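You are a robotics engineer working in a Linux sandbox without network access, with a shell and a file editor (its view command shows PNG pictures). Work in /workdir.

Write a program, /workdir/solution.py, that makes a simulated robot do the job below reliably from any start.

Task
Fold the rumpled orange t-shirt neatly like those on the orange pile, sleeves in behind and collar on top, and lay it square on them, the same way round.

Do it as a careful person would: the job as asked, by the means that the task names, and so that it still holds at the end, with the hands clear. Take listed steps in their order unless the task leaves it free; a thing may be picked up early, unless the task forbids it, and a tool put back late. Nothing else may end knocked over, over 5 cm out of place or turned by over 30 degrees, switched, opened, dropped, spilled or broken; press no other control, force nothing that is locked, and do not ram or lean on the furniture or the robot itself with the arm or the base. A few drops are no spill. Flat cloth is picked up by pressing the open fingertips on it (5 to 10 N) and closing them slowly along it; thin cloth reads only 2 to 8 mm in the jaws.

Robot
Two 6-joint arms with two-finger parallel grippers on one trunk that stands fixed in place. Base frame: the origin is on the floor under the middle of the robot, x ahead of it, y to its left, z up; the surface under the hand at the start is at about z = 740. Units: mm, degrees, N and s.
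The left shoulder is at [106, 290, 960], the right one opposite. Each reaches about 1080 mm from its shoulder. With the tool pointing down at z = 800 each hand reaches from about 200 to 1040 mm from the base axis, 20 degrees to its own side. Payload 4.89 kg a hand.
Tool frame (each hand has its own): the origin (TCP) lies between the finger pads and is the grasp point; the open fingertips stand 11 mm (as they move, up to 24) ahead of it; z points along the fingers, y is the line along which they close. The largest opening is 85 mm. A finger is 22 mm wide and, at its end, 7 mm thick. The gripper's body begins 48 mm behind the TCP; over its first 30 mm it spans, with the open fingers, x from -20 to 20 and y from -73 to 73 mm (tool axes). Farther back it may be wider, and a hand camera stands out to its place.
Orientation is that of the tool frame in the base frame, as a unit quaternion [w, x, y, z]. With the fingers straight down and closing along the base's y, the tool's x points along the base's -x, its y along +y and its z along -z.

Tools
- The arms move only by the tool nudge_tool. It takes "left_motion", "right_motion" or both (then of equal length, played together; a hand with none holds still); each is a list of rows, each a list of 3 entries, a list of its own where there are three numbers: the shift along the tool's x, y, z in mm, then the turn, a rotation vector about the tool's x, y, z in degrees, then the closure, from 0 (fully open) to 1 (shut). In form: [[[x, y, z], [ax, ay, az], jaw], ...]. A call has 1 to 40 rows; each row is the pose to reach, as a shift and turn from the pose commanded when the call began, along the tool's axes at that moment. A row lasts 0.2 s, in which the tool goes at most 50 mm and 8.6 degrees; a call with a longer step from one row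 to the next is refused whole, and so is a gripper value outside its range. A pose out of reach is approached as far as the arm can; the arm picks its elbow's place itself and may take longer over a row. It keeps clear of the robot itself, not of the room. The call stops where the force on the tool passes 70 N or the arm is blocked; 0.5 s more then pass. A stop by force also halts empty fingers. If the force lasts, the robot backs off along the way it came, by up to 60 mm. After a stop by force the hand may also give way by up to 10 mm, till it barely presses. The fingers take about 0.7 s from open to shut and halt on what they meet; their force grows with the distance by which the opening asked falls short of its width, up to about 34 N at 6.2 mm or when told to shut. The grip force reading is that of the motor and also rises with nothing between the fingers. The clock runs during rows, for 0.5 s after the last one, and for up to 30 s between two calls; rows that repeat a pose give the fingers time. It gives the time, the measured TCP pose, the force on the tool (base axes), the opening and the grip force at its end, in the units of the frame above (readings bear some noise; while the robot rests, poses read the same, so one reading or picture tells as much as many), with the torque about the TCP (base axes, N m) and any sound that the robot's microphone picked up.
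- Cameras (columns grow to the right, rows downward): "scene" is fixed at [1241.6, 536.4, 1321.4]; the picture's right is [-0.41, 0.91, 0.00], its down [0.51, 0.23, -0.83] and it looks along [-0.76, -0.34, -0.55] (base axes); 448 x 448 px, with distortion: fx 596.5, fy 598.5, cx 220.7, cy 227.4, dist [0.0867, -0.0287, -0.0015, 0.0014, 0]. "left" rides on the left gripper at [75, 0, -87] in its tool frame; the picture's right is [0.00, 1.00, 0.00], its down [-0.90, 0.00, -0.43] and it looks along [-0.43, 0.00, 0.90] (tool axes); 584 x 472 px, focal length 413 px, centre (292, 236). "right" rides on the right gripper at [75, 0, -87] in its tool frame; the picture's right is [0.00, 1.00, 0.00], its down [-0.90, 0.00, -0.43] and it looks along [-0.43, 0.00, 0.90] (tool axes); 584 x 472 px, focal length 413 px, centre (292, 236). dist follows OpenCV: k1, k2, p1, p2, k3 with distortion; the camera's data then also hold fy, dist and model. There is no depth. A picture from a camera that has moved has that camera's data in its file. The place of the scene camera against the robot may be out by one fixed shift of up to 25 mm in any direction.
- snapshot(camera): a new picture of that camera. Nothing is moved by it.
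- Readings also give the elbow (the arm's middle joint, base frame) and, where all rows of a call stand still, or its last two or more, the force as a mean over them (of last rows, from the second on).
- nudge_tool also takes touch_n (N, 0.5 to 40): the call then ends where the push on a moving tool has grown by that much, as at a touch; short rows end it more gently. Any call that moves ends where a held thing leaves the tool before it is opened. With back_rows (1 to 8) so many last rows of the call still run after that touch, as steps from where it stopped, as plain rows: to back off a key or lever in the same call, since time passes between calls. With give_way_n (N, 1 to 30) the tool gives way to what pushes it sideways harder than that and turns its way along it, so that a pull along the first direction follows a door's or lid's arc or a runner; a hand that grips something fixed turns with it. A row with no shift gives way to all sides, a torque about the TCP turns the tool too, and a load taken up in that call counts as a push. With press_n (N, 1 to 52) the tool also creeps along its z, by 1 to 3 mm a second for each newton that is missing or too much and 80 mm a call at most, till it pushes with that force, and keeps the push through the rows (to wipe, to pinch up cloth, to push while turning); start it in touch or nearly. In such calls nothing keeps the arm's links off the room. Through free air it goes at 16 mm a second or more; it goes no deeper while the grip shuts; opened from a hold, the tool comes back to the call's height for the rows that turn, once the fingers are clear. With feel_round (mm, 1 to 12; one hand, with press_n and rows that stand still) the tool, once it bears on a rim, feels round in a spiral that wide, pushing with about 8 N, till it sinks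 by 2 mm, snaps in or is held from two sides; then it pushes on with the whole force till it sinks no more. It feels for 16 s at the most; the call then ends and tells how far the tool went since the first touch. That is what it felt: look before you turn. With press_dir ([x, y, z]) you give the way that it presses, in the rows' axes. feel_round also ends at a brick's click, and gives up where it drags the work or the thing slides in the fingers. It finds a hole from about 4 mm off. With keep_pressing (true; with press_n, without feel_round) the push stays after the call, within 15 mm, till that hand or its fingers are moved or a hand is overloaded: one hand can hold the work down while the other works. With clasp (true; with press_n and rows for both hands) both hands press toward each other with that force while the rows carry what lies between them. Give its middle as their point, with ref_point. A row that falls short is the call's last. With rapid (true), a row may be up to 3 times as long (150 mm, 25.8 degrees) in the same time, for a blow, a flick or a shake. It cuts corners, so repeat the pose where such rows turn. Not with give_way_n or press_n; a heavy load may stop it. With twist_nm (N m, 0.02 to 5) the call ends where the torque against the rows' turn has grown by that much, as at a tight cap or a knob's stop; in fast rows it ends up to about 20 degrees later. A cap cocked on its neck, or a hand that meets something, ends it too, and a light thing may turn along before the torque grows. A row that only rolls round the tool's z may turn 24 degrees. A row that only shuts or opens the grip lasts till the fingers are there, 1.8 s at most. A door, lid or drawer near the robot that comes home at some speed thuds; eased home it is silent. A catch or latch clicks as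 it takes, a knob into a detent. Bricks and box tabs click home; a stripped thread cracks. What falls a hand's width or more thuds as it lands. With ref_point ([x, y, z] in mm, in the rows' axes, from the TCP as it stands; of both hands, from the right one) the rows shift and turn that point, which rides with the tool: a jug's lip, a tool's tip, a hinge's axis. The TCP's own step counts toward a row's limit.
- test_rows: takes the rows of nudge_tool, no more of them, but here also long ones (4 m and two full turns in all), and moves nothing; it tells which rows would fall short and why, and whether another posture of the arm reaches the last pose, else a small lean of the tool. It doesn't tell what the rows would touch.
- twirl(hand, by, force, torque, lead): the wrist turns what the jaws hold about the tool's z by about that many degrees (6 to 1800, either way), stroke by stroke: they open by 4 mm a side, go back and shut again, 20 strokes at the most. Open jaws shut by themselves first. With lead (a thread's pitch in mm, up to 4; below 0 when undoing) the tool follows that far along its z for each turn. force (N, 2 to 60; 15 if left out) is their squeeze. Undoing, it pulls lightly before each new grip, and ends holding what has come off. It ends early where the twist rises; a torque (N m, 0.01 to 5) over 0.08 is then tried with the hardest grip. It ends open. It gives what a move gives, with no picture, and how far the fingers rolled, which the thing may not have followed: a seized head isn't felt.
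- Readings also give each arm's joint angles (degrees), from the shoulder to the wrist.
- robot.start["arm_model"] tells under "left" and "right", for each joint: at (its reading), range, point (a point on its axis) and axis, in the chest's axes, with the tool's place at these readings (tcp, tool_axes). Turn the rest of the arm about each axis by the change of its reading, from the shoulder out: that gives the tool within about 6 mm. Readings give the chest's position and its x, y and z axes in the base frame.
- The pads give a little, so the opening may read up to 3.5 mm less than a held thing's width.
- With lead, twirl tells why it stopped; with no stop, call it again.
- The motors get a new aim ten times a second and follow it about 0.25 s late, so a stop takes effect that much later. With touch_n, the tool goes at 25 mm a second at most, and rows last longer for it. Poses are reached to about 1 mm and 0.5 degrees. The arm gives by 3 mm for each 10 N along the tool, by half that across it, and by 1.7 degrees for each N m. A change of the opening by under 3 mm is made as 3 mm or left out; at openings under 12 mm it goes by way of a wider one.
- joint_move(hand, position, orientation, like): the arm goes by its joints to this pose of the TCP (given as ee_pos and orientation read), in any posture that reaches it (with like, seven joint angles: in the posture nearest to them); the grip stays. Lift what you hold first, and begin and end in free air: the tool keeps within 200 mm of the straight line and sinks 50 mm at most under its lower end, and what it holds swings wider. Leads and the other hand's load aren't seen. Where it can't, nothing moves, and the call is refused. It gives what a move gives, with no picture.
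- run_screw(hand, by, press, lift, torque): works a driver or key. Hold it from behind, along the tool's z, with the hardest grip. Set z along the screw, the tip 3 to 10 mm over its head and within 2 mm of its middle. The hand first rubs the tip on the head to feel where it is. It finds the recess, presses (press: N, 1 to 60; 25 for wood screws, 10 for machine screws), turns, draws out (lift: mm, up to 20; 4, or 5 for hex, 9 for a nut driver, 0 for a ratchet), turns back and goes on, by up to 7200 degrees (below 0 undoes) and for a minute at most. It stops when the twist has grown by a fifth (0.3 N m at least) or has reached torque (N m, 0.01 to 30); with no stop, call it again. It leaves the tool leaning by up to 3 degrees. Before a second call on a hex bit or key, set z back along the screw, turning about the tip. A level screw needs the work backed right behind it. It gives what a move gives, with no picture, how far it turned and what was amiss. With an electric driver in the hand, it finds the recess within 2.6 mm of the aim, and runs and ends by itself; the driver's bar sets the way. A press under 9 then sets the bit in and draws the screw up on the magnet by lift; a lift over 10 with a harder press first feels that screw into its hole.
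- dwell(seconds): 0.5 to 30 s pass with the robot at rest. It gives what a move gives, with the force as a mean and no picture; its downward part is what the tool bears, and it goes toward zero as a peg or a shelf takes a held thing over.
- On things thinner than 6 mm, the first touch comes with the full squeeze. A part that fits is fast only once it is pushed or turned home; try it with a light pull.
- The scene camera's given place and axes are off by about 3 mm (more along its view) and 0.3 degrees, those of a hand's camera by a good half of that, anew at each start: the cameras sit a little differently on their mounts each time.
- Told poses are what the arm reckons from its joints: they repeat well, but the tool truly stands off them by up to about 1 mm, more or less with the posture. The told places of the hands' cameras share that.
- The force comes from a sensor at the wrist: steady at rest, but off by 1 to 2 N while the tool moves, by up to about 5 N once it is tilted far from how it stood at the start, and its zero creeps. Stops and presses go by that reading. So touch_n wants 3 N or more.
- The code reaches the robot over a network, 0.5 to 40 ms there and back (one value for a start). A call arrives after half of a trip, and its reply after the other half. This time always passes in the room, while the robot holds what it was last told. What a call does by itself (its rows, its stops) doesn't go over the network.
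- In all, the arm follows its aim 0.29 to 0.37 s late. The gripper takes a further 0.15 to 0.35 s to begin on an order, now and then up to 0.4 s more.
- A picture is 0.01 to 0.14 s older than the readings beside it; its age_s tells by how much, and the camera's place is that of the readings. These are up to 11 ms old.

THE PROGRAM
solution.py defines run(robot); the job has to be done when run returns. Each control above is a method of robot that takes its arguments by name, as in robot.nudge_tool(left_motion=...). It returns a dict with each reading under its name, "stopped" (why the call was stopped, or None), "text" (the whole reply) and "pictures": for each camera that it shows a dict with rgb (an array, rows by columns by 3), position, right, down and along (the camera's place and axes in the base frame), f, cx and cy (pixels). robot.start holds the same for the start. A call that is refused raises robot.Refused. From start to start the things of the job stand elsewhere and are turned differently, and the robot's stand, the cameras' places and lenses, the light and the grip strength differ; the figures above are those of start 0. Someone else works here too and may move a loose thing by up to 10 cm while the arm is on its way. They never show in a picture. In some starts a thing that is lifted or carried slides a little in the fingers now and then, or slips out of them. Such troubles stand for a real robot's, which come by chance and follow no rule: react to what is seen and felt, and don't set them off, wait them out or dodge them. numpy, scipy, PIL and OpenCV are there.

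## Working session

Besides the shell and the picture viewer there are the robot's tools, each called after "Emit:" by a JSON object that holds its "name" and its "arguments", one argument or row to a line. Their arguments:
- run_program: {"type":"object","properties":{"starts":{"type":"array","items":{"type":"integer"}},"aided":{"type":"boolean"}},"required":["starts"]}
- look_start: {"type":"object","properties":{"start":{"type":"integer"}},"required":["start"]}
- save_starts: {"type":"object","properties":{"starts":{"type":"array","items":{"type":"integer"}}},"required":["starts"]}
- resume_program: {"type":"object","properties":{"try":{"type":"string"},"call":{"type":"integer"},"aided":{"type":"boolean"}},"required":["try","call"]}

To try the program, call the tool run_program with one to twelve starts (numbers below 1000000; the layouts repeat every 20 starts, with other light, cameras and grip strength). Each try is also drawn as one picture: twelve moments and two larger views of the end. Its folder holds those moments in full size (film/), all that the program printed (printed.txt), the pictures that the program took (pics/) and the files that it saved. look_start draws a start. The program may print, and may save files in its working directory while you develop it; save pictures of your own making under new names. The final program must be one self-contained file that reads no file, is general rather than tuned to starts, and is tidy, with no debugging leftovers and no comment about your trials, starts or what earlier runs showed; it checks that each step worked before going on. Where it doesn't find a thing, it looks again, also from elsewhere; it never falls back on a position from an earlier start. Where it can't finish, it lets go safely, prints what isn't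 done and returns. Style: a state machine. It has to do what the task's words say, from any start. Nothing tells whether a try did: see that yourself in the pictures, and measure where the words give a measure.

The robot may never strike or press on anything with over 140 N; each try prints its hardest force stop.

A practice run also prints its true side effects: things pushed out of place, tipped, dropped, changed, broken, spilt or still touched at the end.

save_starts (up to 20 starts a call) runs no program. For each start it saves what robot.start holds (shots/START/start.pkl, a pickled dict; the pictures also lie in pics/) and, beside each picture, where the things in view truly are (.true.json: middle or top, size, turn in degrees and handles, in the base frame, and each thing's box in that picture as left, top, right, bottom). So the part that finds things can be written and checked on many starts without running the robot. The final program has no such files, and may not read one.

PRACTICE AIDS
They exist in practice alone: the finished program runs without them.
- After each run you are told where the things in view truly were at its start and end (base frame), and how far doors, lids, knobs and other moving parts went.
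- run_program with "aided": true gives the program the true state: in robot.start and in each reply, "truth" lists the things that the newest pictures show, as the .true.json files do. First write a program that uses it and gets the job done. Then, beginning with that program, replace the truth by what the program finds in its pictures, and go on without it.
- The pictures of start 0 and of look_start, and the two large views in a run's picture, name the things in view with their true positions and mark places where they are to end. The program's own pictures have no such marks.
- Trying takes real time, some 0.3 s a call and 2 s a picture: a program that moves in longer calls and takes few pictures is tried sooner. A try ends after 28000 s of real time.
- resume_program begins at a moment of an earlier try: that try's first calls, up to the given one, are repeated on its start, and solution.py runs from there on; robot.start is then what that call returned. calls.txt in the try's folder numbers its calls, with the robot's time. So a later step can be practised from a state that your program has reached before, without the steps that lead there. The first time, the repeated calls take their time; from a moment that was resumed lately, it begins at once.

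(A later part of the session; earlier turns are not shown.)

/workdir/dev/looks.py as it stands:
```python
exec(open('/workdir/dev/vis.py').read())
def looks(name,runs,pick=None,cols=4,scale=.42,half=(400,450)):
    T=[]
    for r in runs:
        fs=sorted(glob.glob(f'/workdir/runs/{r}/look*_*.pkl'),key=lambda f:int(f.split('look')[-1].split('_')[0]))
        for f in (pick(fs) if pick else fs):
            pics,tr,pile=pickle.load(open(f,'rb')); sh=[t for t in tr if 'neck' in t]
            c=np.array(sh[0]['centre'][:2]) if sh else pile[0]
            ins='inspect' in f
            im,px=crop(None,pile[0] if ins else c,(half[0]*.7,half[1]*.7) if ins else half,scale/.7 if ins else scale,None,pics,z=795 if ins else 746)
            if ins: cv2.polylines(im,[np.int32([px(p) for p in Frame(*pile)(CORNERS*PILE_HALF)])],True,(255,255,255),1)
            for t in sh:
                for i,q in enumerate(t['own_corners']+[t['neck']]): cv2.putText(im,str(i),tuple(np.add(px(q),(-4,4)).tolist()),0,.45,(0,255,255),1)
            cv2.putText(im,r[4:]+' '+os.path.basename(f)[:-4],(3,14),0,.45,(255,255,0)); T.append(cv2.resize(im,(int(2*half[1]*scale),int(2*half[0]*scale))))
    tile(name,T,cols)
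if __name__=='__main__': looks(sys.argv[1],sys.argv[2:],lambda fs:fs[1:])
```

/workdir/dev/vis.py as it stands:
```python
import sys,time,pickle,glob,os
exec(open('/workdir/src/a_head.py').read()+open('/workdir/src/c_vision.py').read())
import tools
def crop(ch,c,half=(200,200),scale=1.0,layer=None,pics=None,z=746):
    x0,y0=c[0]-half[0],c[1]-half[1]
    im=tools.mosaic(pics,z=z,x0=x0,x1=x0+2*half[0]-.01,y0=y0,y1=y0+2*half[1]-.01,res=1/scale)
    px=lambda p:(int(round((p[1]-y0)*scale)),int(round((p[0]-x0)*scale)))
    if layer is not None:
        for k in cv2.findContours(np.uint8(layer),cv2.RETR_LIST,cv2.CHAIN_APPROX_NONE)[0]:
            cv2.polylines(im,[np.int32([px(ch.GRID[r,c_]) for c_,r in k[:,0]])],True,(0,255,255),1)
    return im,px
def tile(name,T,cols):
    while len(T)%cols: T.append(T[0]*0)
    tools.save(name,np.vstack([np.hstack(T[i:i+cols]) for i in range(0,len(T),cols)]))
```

View /workdir/pics/f.png

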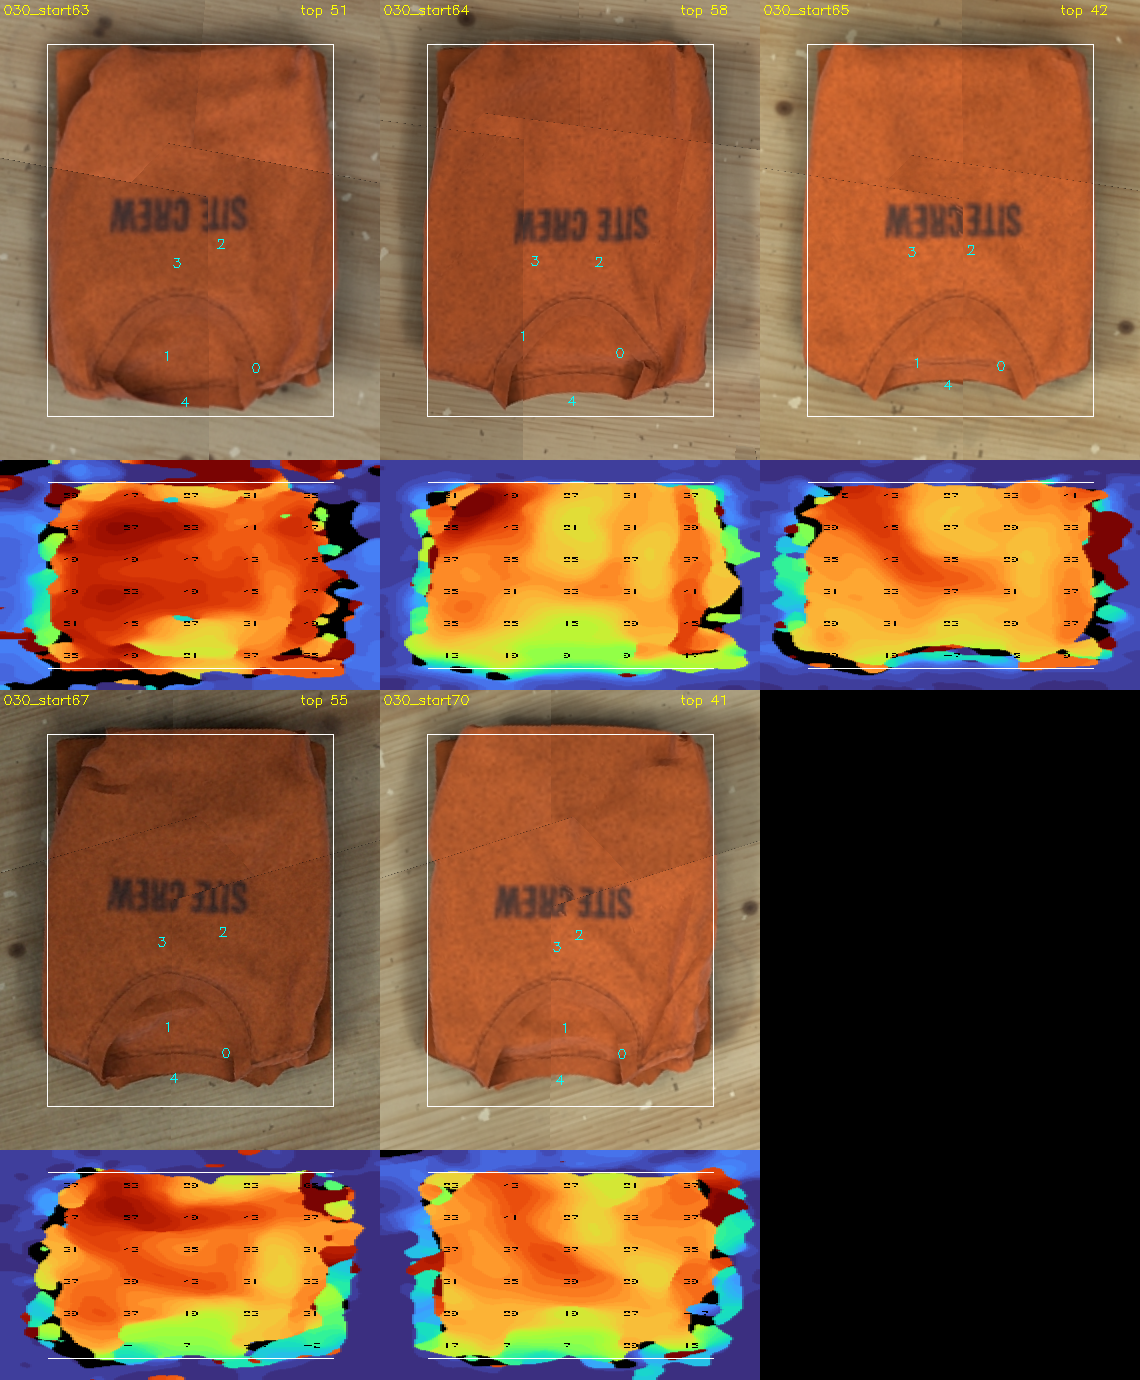

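View /workdir/pics/l.png

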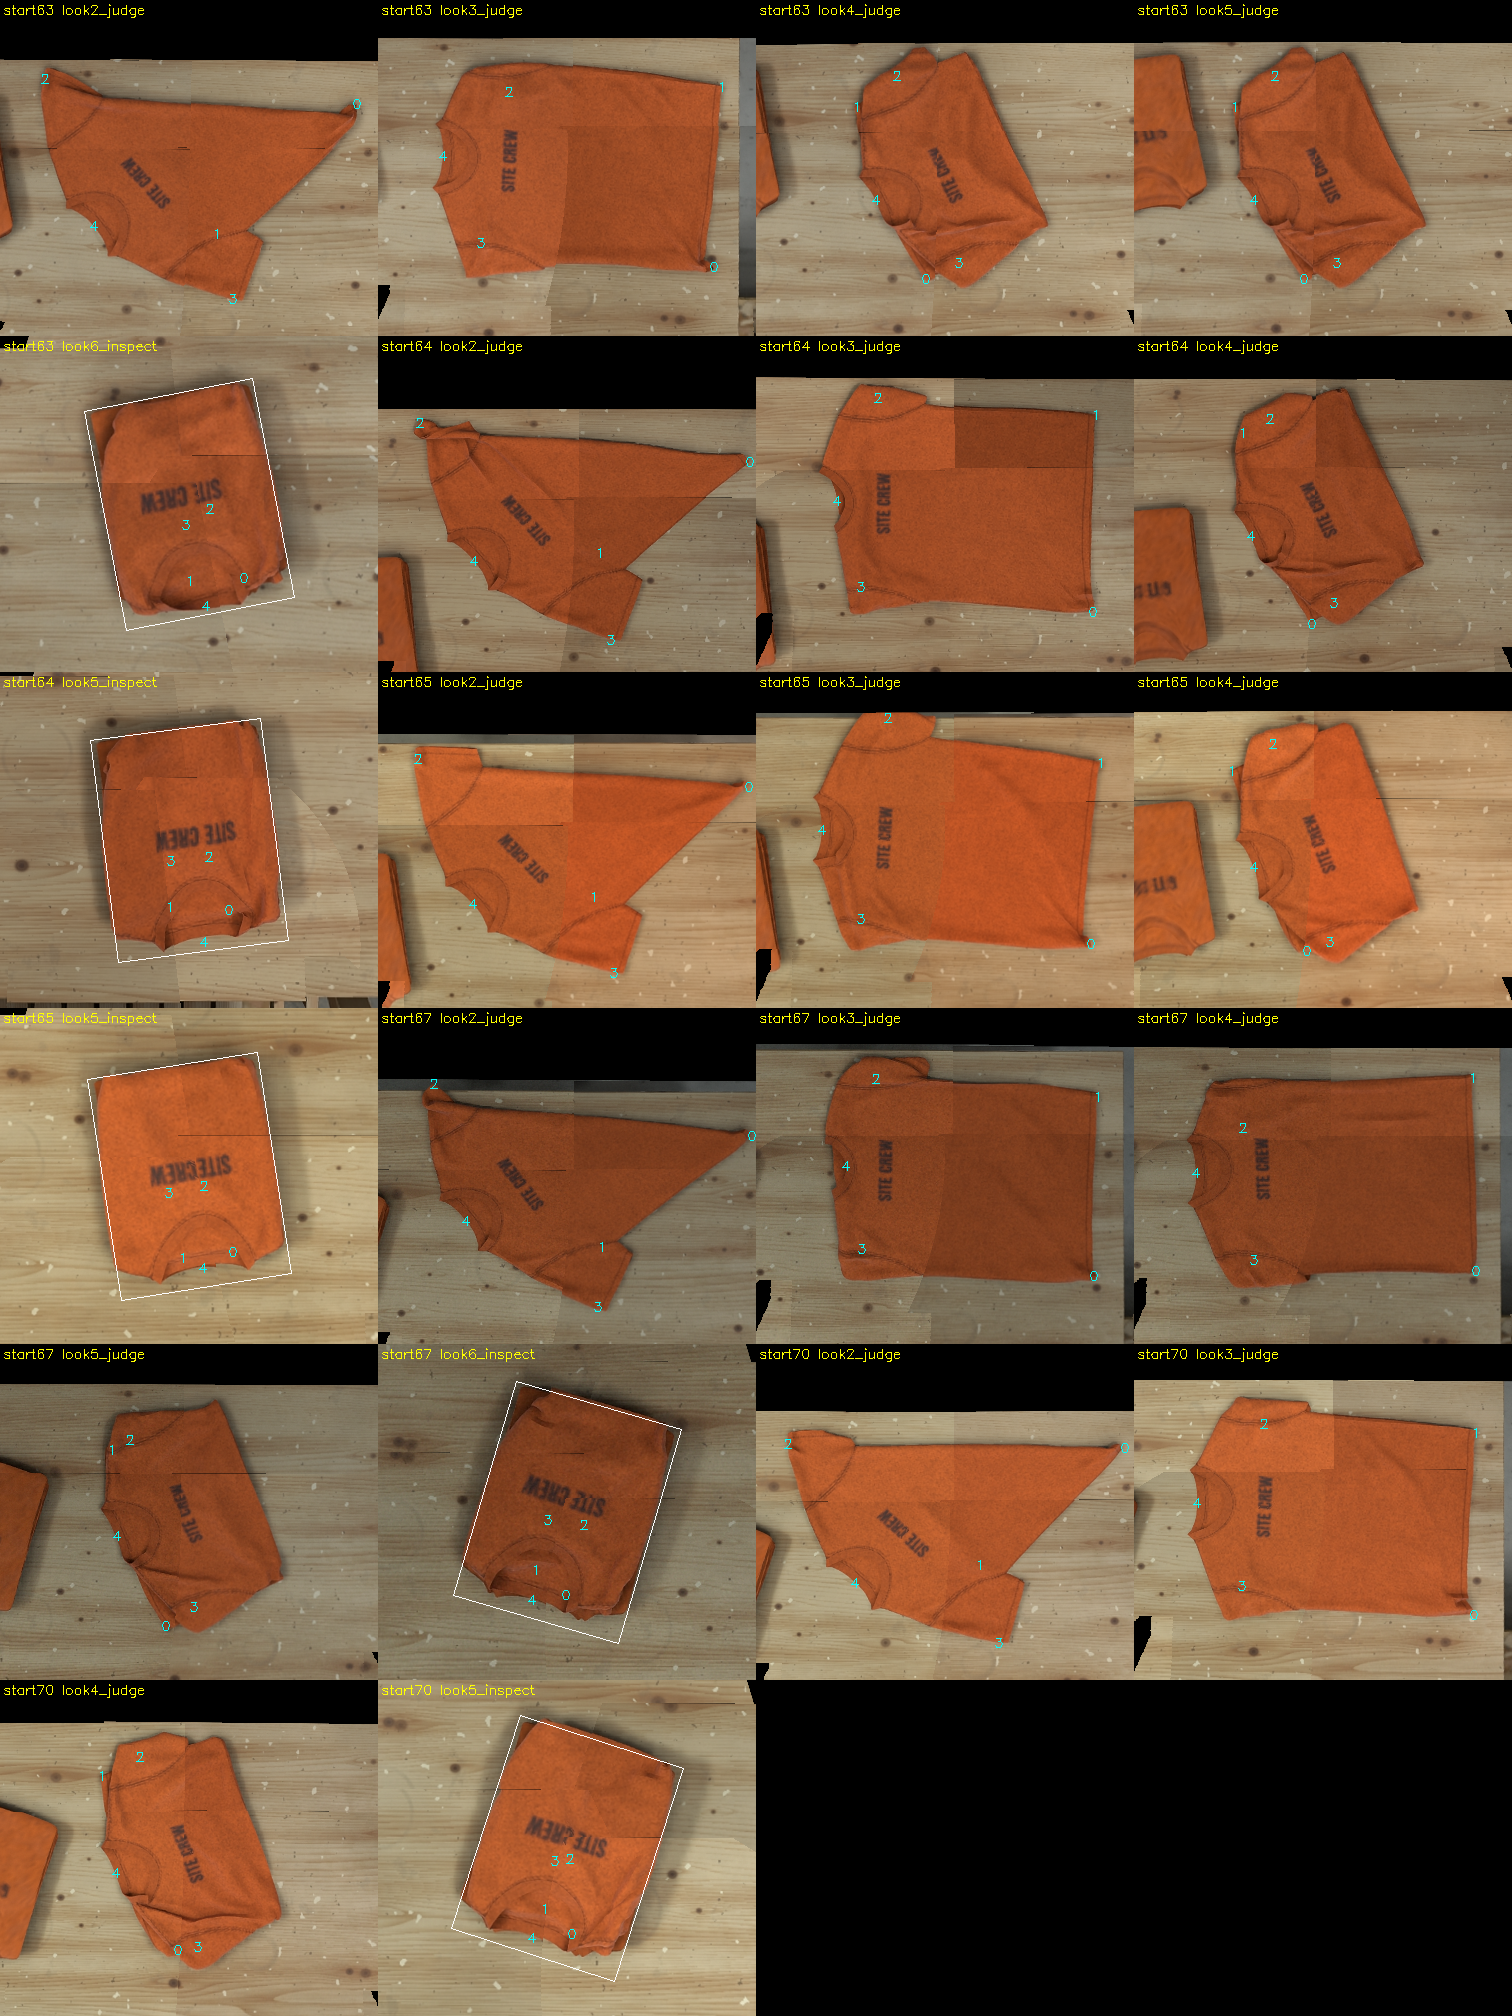

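```bash
cd /workdir/dev; python3 looks.py l 030_start75; for r in 63 64 65 67 70; do echo == $r; grep "fit \|print\|frame\|truth\|pinch\|lift\|taut\|!\|drag\|push\|find_pile" ../runs/030_start$r/log.txt | grep -v "fit pile" | awk '/fit/{printf "%s %s; ",$2,$3; next} /find_pile/{next} {print}' | cut -c1-175 | tail -n +2; done
```

```text
== 63
#15 [24s 97r]   pinch  l:[504, -97, 743, -1, 0, 0] w4.0 r:[420, -547, 1100, 0, 0, 0] w85.2
#22 [40s 280r]   pinch  l:[502, 762, 860, -1, 0, 0] w3.2 r:[545, 47, 744, 0, 0, 0] w4.0
#23 [43s 318r]   lift 716 l:[859, 525, 1246, -10, 0, 0] w3.2 r:[797, -189, 1246, -8, 0, 0] w3.6
#24 [44s 327r]   pull_taut 730 l:[861, 537, 1246, -10, 0, 0] w3.2 r:[796, -201, 1246, -8, 0, 0] w3.6
halved 0.52; flat 0.45; spread 0.93;      print 2200.0 [499. -14.]
   frame [242. 448.] -46 [1. 1.] 1
   truth [399, 34] [[4, 201], [458, 191], [506, -359], [537, 331]] [660, -24] [[4, 201], [486, -373], [680, -102], [523, 351]] 0.67 772.0
#37 [65s 458r]   pinch  l:[412, 569, 741, 134, 0, 0] w4.8 r:[805, 193, 744, 13, 0, 0] w3.2
#38 [68s 503r]   lift 551 l:[357, 564, 1380, 88, 0, 0] w4.8 r:[357, 13, 1380, -33, 0, 0] w2.8
halved 0.5; flat 0.88;      print 2392.0 [497.   6.]
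   frame [626. 585.] -95 [0.98 0.98] 1
   truth [355, 12] [[-17, 222], [0, -217], [513, -160], [548, 213]] [659, 10] [[0, -219], [628, -192], [576, 290], [-17, 222]] 0.86 768.0
#51 [90s 627r]   pinch  l:[796, 244, 742, -5, 0, 0] w2.4 r:[387, 279, 742, -5, 0, 0] w4.0
#52 [94s 704r]   lift 415 l:[925, -9, 1170, 25, 10, 0] w2.0 r:[549, -185, 1170, 25, 0, 0] w4.0
halved 0.88;      print 1712.0 [492.   3.]
   frame [422. 614.] -65 [1.02 1.01] 1
   truth [484, -10] [[635, 209], [615, -230], [499, -258], [549, 208]] [665, -10] [[321, 215], [330, -239], [618, -234], [635, 209]] 0.49 773.0
#65 [112s 811r]   drag_pile  l:[420, 450, 1100, 0, 0, 0] w85.2 r:[551, -270, 762, -11, 0, 0] w86.4
halved 0.88;      print 1692.0 [492.   3.]
   frame [422. 614.] -65 [1.02 1.01] 1
   truth [484, -10] [[635, 209], [615, -229], [499, -257], [548, 209]] [665, -10] [[321, 215], [330, -239], [618, -234], [635, 209]] 0.49 773.0
#77 [128s 902r]   pinch  l:[691, 361, 760, -65, 0, 0] w4.8 r:[803, 114, 760, -66, 0, 0] w6.4
#78 [134s 985r]   lift 277 l:[368, -240, 1309, 11, 0, -30] w4.4 r:[640, -188, 1309, 11, 0, 10] w6.4
     print 2116.0 [-15. -11.]
   truth [-8, 1] [[139, 66], [127, -23], [15, 31], [34, -14]] [173, -6] [[150, 129], [-183, 117], [-170, -92], [156, -126]] 0.28 830.0
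#93 [158s 1187r]   push_pile  l:[420, 450, 1100, 0, 0, 0] w83.2 r:[534, -202, 744, 101, 0, 0] w70.0
== 64
#15 [24s 95r]   pinch  l:[484, 178, 743, -19, 0, 0] w4.5 r:[420, -450, 1100, 0, 0, 0] w85.1
#22 [40s 282r]   pinch  l:[502, 770, 860, -19, 0, 0] w3.5 r:[634, 43, 742, 0, 0, 0] w4.5
#23 [44s 316r]   lift 739 l:[860, 592, 1246, -35, 0, 0] w3.5 r:[796, -144, 1246, -15, 0, 0] w3.8
#26 [46s 341r]   pull_taut 801 l:[864, 628, 1246, -35, 0, 0] w3.8 r:[793, -180, 1246, -15, 0, 0] w4.5
halved 0.52; flat 0.5; spread 0.95;      print 2348.0 [506.  -5.]
   frame [216. 503.] -48 [1.   1.01] 1
   truth [406, 32] [[11, 244], [422, 169], [550, -342], [535, 339]] [664, -15] [[11, 244], [541, -344], [684, -90], [519, 358]] 0.66 765.0
#39 [68s 473r]   pinch  l:[408, 635, 743, 131, 0, 0] w3.5 r:[773, 224, 744, 15, 0, 0] w1.9
#40 [72s 513r]   lift 557 l:[357, 611, 1380, 90, 0, 0] w3.2 r:[357, 54, 1380, -27, 0, 0] w1.9
halved 0.48; flat 0.81;      print 2440.0 [512.  11.]
   frame [617. 623.] -94 [0.97 1.  ] 1
   truth [360, 4] [[-7, 237], [-1, -233], [532, -238], [563, 215]] [626, 15] [[-7, 237], [-1, -233], [573, -269], [582, 278]] 0.85 771.0
#56 [102s 701r]   pinch  l:[799, 297, 743, -4, 0, 0] w2.6 r:[387, 307, 743, -4, 0, 0] w3.5
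#57 [106s 737r]   lift 417 l:[938, -25, 1170, 23, 10, 0] w1.9 r:[560, -201, 1170, 22, 0, 0] w3.5
halved 0.92;      print 2372.0 [497.  13.]
   frame [418. 593.] -65 [1.02 0.99] 1
   truth [482, 6] [[624, 255], [586, -230], [513, -233], [558, 231]] [670, 2] [[329, 238], [320, -217], [570, -260], [624, 255]] 0.49 768.0
#71 [128s 888r]   pinch  l:[685, 341, 760, -65, 0, 0] w3.8 r:[798, 91, 760, -65, 0, 0] w6.4
#72 [132s 961r]   lift 279 l:[645, -230, 1309, 8, 0, -10] w3.5 r:[922, -194, 1309, 8, 0, 10] w6.4
     print 2396.0 [-7.  9.]
   truth [-19, 0] [[124, 49], [106, -47], [32, 29], [31, -36]] [171, 2] [[144, 124], [-188, 121], [-162, -116], [150, -146]] 0.29 837.0
== 65
#15 [24s 92r]   pinch  l:[591, 205, 742, -27, 0, 0] w3.1 r:[420, -450, 1100, 0, 0, 0] w85.3
#22 [40s 276r]   pinch  l:[526, 778, 860, -27, 0, 0] w3.1 r:[587, 42, 744, 0, 0, 0] w4.7
#23 [44s 314r]   lift 739 l:[860, 612, 1246, -37, 0, 0] w3.1 r:[796, -124, 1246, -9, 0, 0] w4.4
#25 [46s 329r]   pull_taut 777 l:[863, 636, 1246, -37, 0, 0] w3.1 r:[794, -148, 1246, -9, 0, 0] w4.4
halved 0.52; flat 0.49; spread 0.98;      print 1932.0 [500.  -9.]
   frame [237. 513.] -46 [1.01 1.01] 1
   truth [395, 34] [[-3, 242], [443, 174], [519, -350], [534, 335]] [662, -14] [[-5, 235], [506, -370], [680, -88], [514, 354]] 0.7 763.0
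#38 [68s 449r]   pinch  l:[409, 664, 740, 134, 0, 0] w3.6 r:[804, 260, 747, 25, 0, 0] w2.1
#39 [71s 487r]   lift 573 l:[357, 615, 1380, 90, 0, 0] w3.6 r:[357, 42, 1380, -19, 0, 0] w2.1
halved 0.5; flat 0.89;      print 2016.0 [504.  13.]
   frame [636. 615.] -97 [0.98 1.  ] 1
   truth [354, 3] [[-21, 211], [-6, -222], [520, -271], [544, 213]] [658, 12] [[-23, 214], [-6, -222], [577, -276], [561, 287]] 0.89 767.0
#52 [94s 595r]   pinch  l:[802, 277, 742, -7, 0, 0] w3.9 r:[383, 313, 743, -7, 0, 0] w3.6
#53 [97s 636r]   lift 425 l:[946, -57, 1170, 18, 10, 0] w3.6 r:[546, -203, 1170, 18, 0, 10] w3.1
halved 0.92;      print 1092.0 [499.  -1.]
   frame [496. 597.] -70 [1. 1.] 1
   truth [483, -1] [[611, 233], [635, -229], [520, -256], [552, 232]] [663, 2] [[325, 231], [325, -229], [635, -229], [634, 222]] 0.5 770.0
#67 [119s 803r]   pinch  l:[739, 329, 760, -70, 0, 0] w6.5 r:[831, 78, 760, -70, 0, 0] w6.0
#68 [124s 857r]   lift 273 l:[585, -228, 1309, 9, 0, 0] w5.2 r:[854, -186, 1309, 9, 0, 0] w6.0
     print 2044.0 [-10.   3.]
   truth [-18, -2] [[136, 51], [133, -33], [20, 20], [22, -39]] [155, -2] [[136, 139], [-177, 126], [-186, -115], [138, -144]] 0.28 821.0
== 67
#15 [22s 67r]   pinch  l:[628, -18, 743, -15, 0, 0] w3.7 r:[420, -467, 1100, 0, 0, 0] w85.1
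#22 [38s 263r]   pinch  l:[538, 764, 860, -15, 0, 0] w3.3 r:[583, 39, 744, 0, 0, 0] w4.4
#23 [41s 295r]   lift 727 l:[860, 580, 1246, -24, 0, 0] w3.3 r:[797, -144, 1246, -8, 0, 0] w4.1
#25 [43s 308r]   pull_taut 765 l:[862, 604, 1246, -24, 0, 0] w3.3 r:[794, -168, 1246, -8, 0, 0] w4.1
halved 0.61; flat 0.49; spread 0.96;      print 2220.0 [511.  -7.]
   frame [227. 518.] -52 [1.   1.01] 1
   truth [409, 47] [[-6, 236], [441, 229], [541, -317], [532, 336]] [670, -14] [[-9, 223], [541, -317], [693, -90], [516, 355]] 0.63 772.0
#39 [65s 449r]   pinch  l:[418, 638, 760, 128, 0, 0] w6.7 r:[761, 202, 760, -9, 0, 0] w3.3
#40 [69s 493r]   lift 563 l:[357, 608, 1380, 89, 0, 0] w6.3 r:[357, 45, 1380, -48, 0, 0] w3.3
halved 0.48; flat 0.75; spread 0.67;      print 2336.0 [490.  18.]
   frame [636. 615.] -93 [1. 1.] -1
   truth [347, 10] [[-12, -213], [-10, 213], [519, 234], [543, -172]] [585, 24] [[-16, -214], [-12, 227], [596, 240], [579, -244]] 0.85 772.0
#53 [90s 607r]   pinch  l:[426, 615, 743, 87, 0, 0] w4.4 r:[382, 55, 743, 88, 0, 0] w3.3
#54 [94s 651r]   lift 570 l:[887, 611, 1380, 92, 0, 0] w4.1 r:[887, 42, 1380, 92, 0, 0] w3.0
halved 0.49; flat 0.93;      print 2312.0 [502. -16.]
   frame [624. 632.] -90 [1.01 0.98] -1
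   truth [358, 4] [[6, 235], [-1, -235], [547, -114], [529, 209]] [661, -5] [[6, 235], [-2, -246], [611, -223], [576, 269]] 0.87 764.0
#67 [116s 779r]   pinch  l:[823, 306, 743, 0, 0, 0] w4.1 r:[414, 294, 743, 0, 0, 0] w2.2
#68 [120s 815r]   lift 415 l:[941, -61, 1170, 19, 0, 0] w1.9 r:[551, -203, 1170, 18, 0, 0] w2.2
halved 0.86;      print 1892.0 [492.  -4.]
   frame [480. 589.] -69 [1.01 1.  ] -1
   truth [482, -2] [[632, 230], [602, -205], [553, -212], [555, 213]] [664, -11] [[328, 225], [324, -230], [562, -273], [632, 241]] 0.48 774.0
#82 [142s 987r]   pinch  l:[728, 322, 760, -69, 0, 0] w4.1 r:[825, 66, 760, -69, 0, 0] w6.3
#83 [146s 1062r]   lift 279 l:[553, -263, 1309, -17, 0, 0] w4.1 r:[820, -342, 1309, -16, 0, 0] w6.3
     print 2288.0 [-24. -13.]
   truth [-21, 1] [[133, 36], [108, -23], [12, 32], [23, -28]] [158, -16] [[-187, 118], [-192, -85], [125, -144], [145, 119]] 0.27 834.0
== 70
#15 [23s 92r]   pinch  l:[438, 51, 742, -30, 0, 0] w3.2 r:[420, -450, 1100, 0, 0, 0] w85.3
#23 [41s 290r]   pinch  l:[502, 776, 860, -30, 0, 0] w3.2 r:[539, 35, 760, 0, 0, 0] w3.2
#24 [45s 323r]   lift 742 l:[818, 617, 1246, -33, 0, 0] w3.2 r:[818, -125, 1246, -3, 0, 0] w3.2
#26 [46s 337r]   pull_taut 780 l:[818, 641, 1246, -33, 0, 0] w3.2 r:[818, -149, 1246, -3, 0, 0] w3.2
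halved 0.53; flat 0.5; spread 0.96;      print 2064.0 [501.  -4.]
   frame [200. 474.] -43 [1.01 1.01] 1
   truth [397, 35] [[-5, 240], [432, 178], [541, -347], [532, 337]] [666, -7] [[-5, 240], [523, -364], [687, -81], [517, 356]] 0.7 764.0
#39 [68s 462r]   pinch  l:[365, 629, 742, 137, 0, 0] w3.6 r:[777, 246, 745, 21, 0, 0] w3.6
#40 [71s 508r]   lift 570 l:[357, 612, 1380, 90, 0, 0] w3.6 r:[357, 41, 1380, -26, 0, 0] w3.2
halved 0.49; flat 0.93;      print 2228.0 [497.  -0.]
   frame [637. 613.] -95 [0.99 0.97] 1
   truth [355, 3] [[-19, 224], [-4, -220], [510, -201], [544, 200]] [662, 6] [[-19, 224], [-4, -229], [576, -260], [575, 282]] 0.87 768.0
#53 [94s 629r]   pinch  l:[809, 278, 743, -4, 0, 0] w2.4 r:[400, 300, 742, -4, 0, 0] w3.6
#54 [98s 669r]   lift 415 l:[917, -61, 1170, 19, 10, 0] w2.4 r:[527, -203, 1170, 19, 0, 0] w3.2
halved 0.89;      print 1572.0 [490.   1.]
   frame [472. 593.] -71 [1.01 1.  ] 1
   truth [480, -8] [[587, 211], [620, -239], [521, -251], [541, 219]] [665, -10] [[328, 215], [317, -224], [620, -239], [612, 216]] 0.49 772.0
#68 [119s 807r]   pinch  l:[714, 319, 760, -71, 0, 0] w4.3 r:[803, 63, 760, -70, 0, 0] w6.9
#69 [123s 857r]   lift 276 l:[559, -240, 1309, -18, 0, 0] w4.1 r:[822, -324, 1309, -17, 0, 0] w6.9
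     print 2052.0 [-18.  -7.]
   truth [-20, 5] [[135, 51], [109, -6], [16, 9], [27, -14]] [161, -11] [[-190, 115], [-193, -103], [143, -123], [146, 124]] 0.28 820.0
```

View /workdir/pics/l.png

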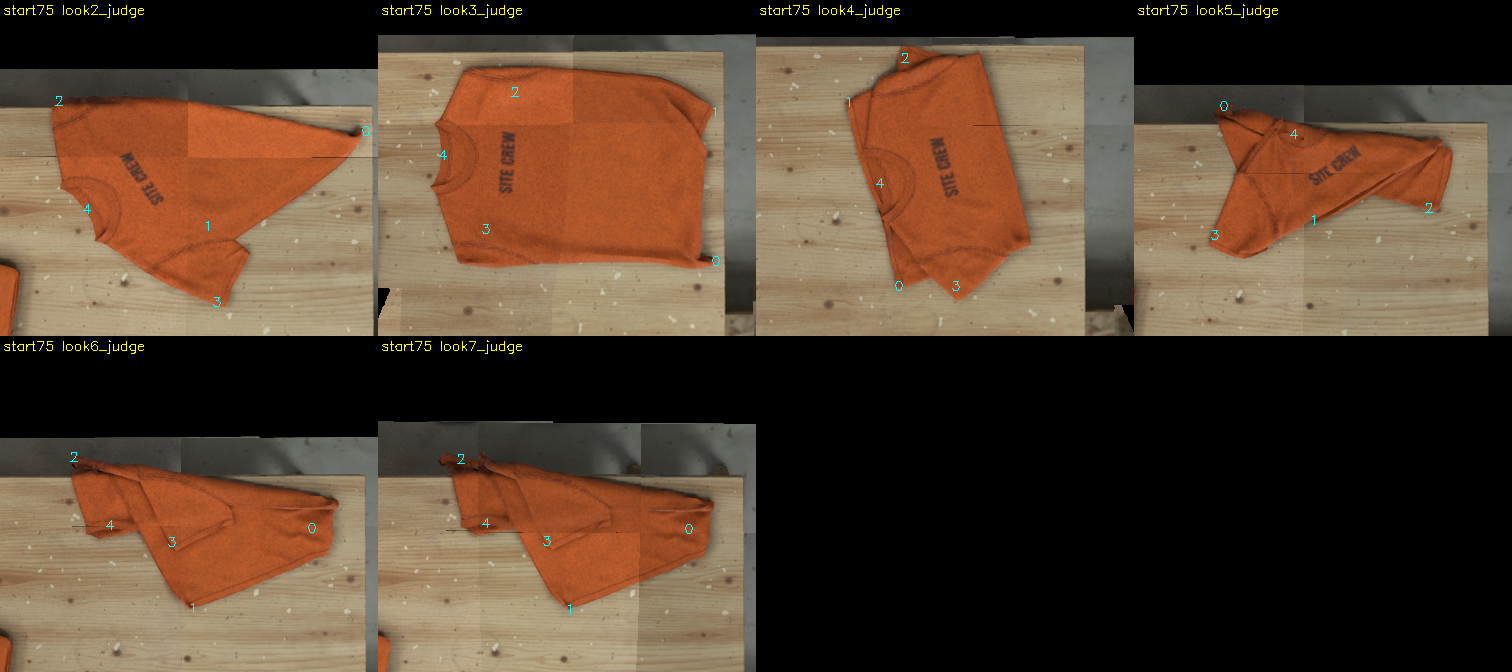

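```bash
cd /workdir/dev; ls; wc -l src/*; cat src/d_job.py
```

```text
all.sh
arm.py
build.sh
e1.py
e2.py
e3.py
e4.py
e5.py
e6.py
e7.py
e8.py
e9.py
fin.py
hook.py
hooktest.py
ink.py
kin.py
lib0.py
lib1.py
lib2.py
lib3.py
looks.py
mock.py
par.py
r.sh
r1.py
r2.py
t1.py
t2.py
t3.py
t4.py
t5.py
t6.py
t7.py
t8.py
t9.py
tails.py
tools.py
vis.py
world.py
x.sh
x1.pywc: 'src/*': No such file or directory
cat: src/d_job.py: No such file or directory
```

```bash
cd /workdir/dev; cat src/a_head.py src/b_arms.py
```

```text
cat: src/a_head.py: No such file or directory
cat: src/b_arms.py: No such file or directory
```

```bash
cd /workdir/dev; cat src/c_vision.py
```

```text
cat: src/c_vision.py: No such file or directory
```

```bash
cd /workdir; ls; cat dev/build.sh; wc -l src/* 
```

```text
__pycache__
dev
pics
runs
shots
solution.py
src
start0
cd /workdir/src; cat a_head.py b_arms.py c_vision.py d_job.py > ../solution.py
for f in "$@"; do cat /workdir/dev/$f >> ../solution.py; done
python3 -m py_compile ../solution.py
   86 src/a_head.py
  353 src/b_arms.py
  230 src/c_vision.py
  437 src/d_job.py
 1106 total
```

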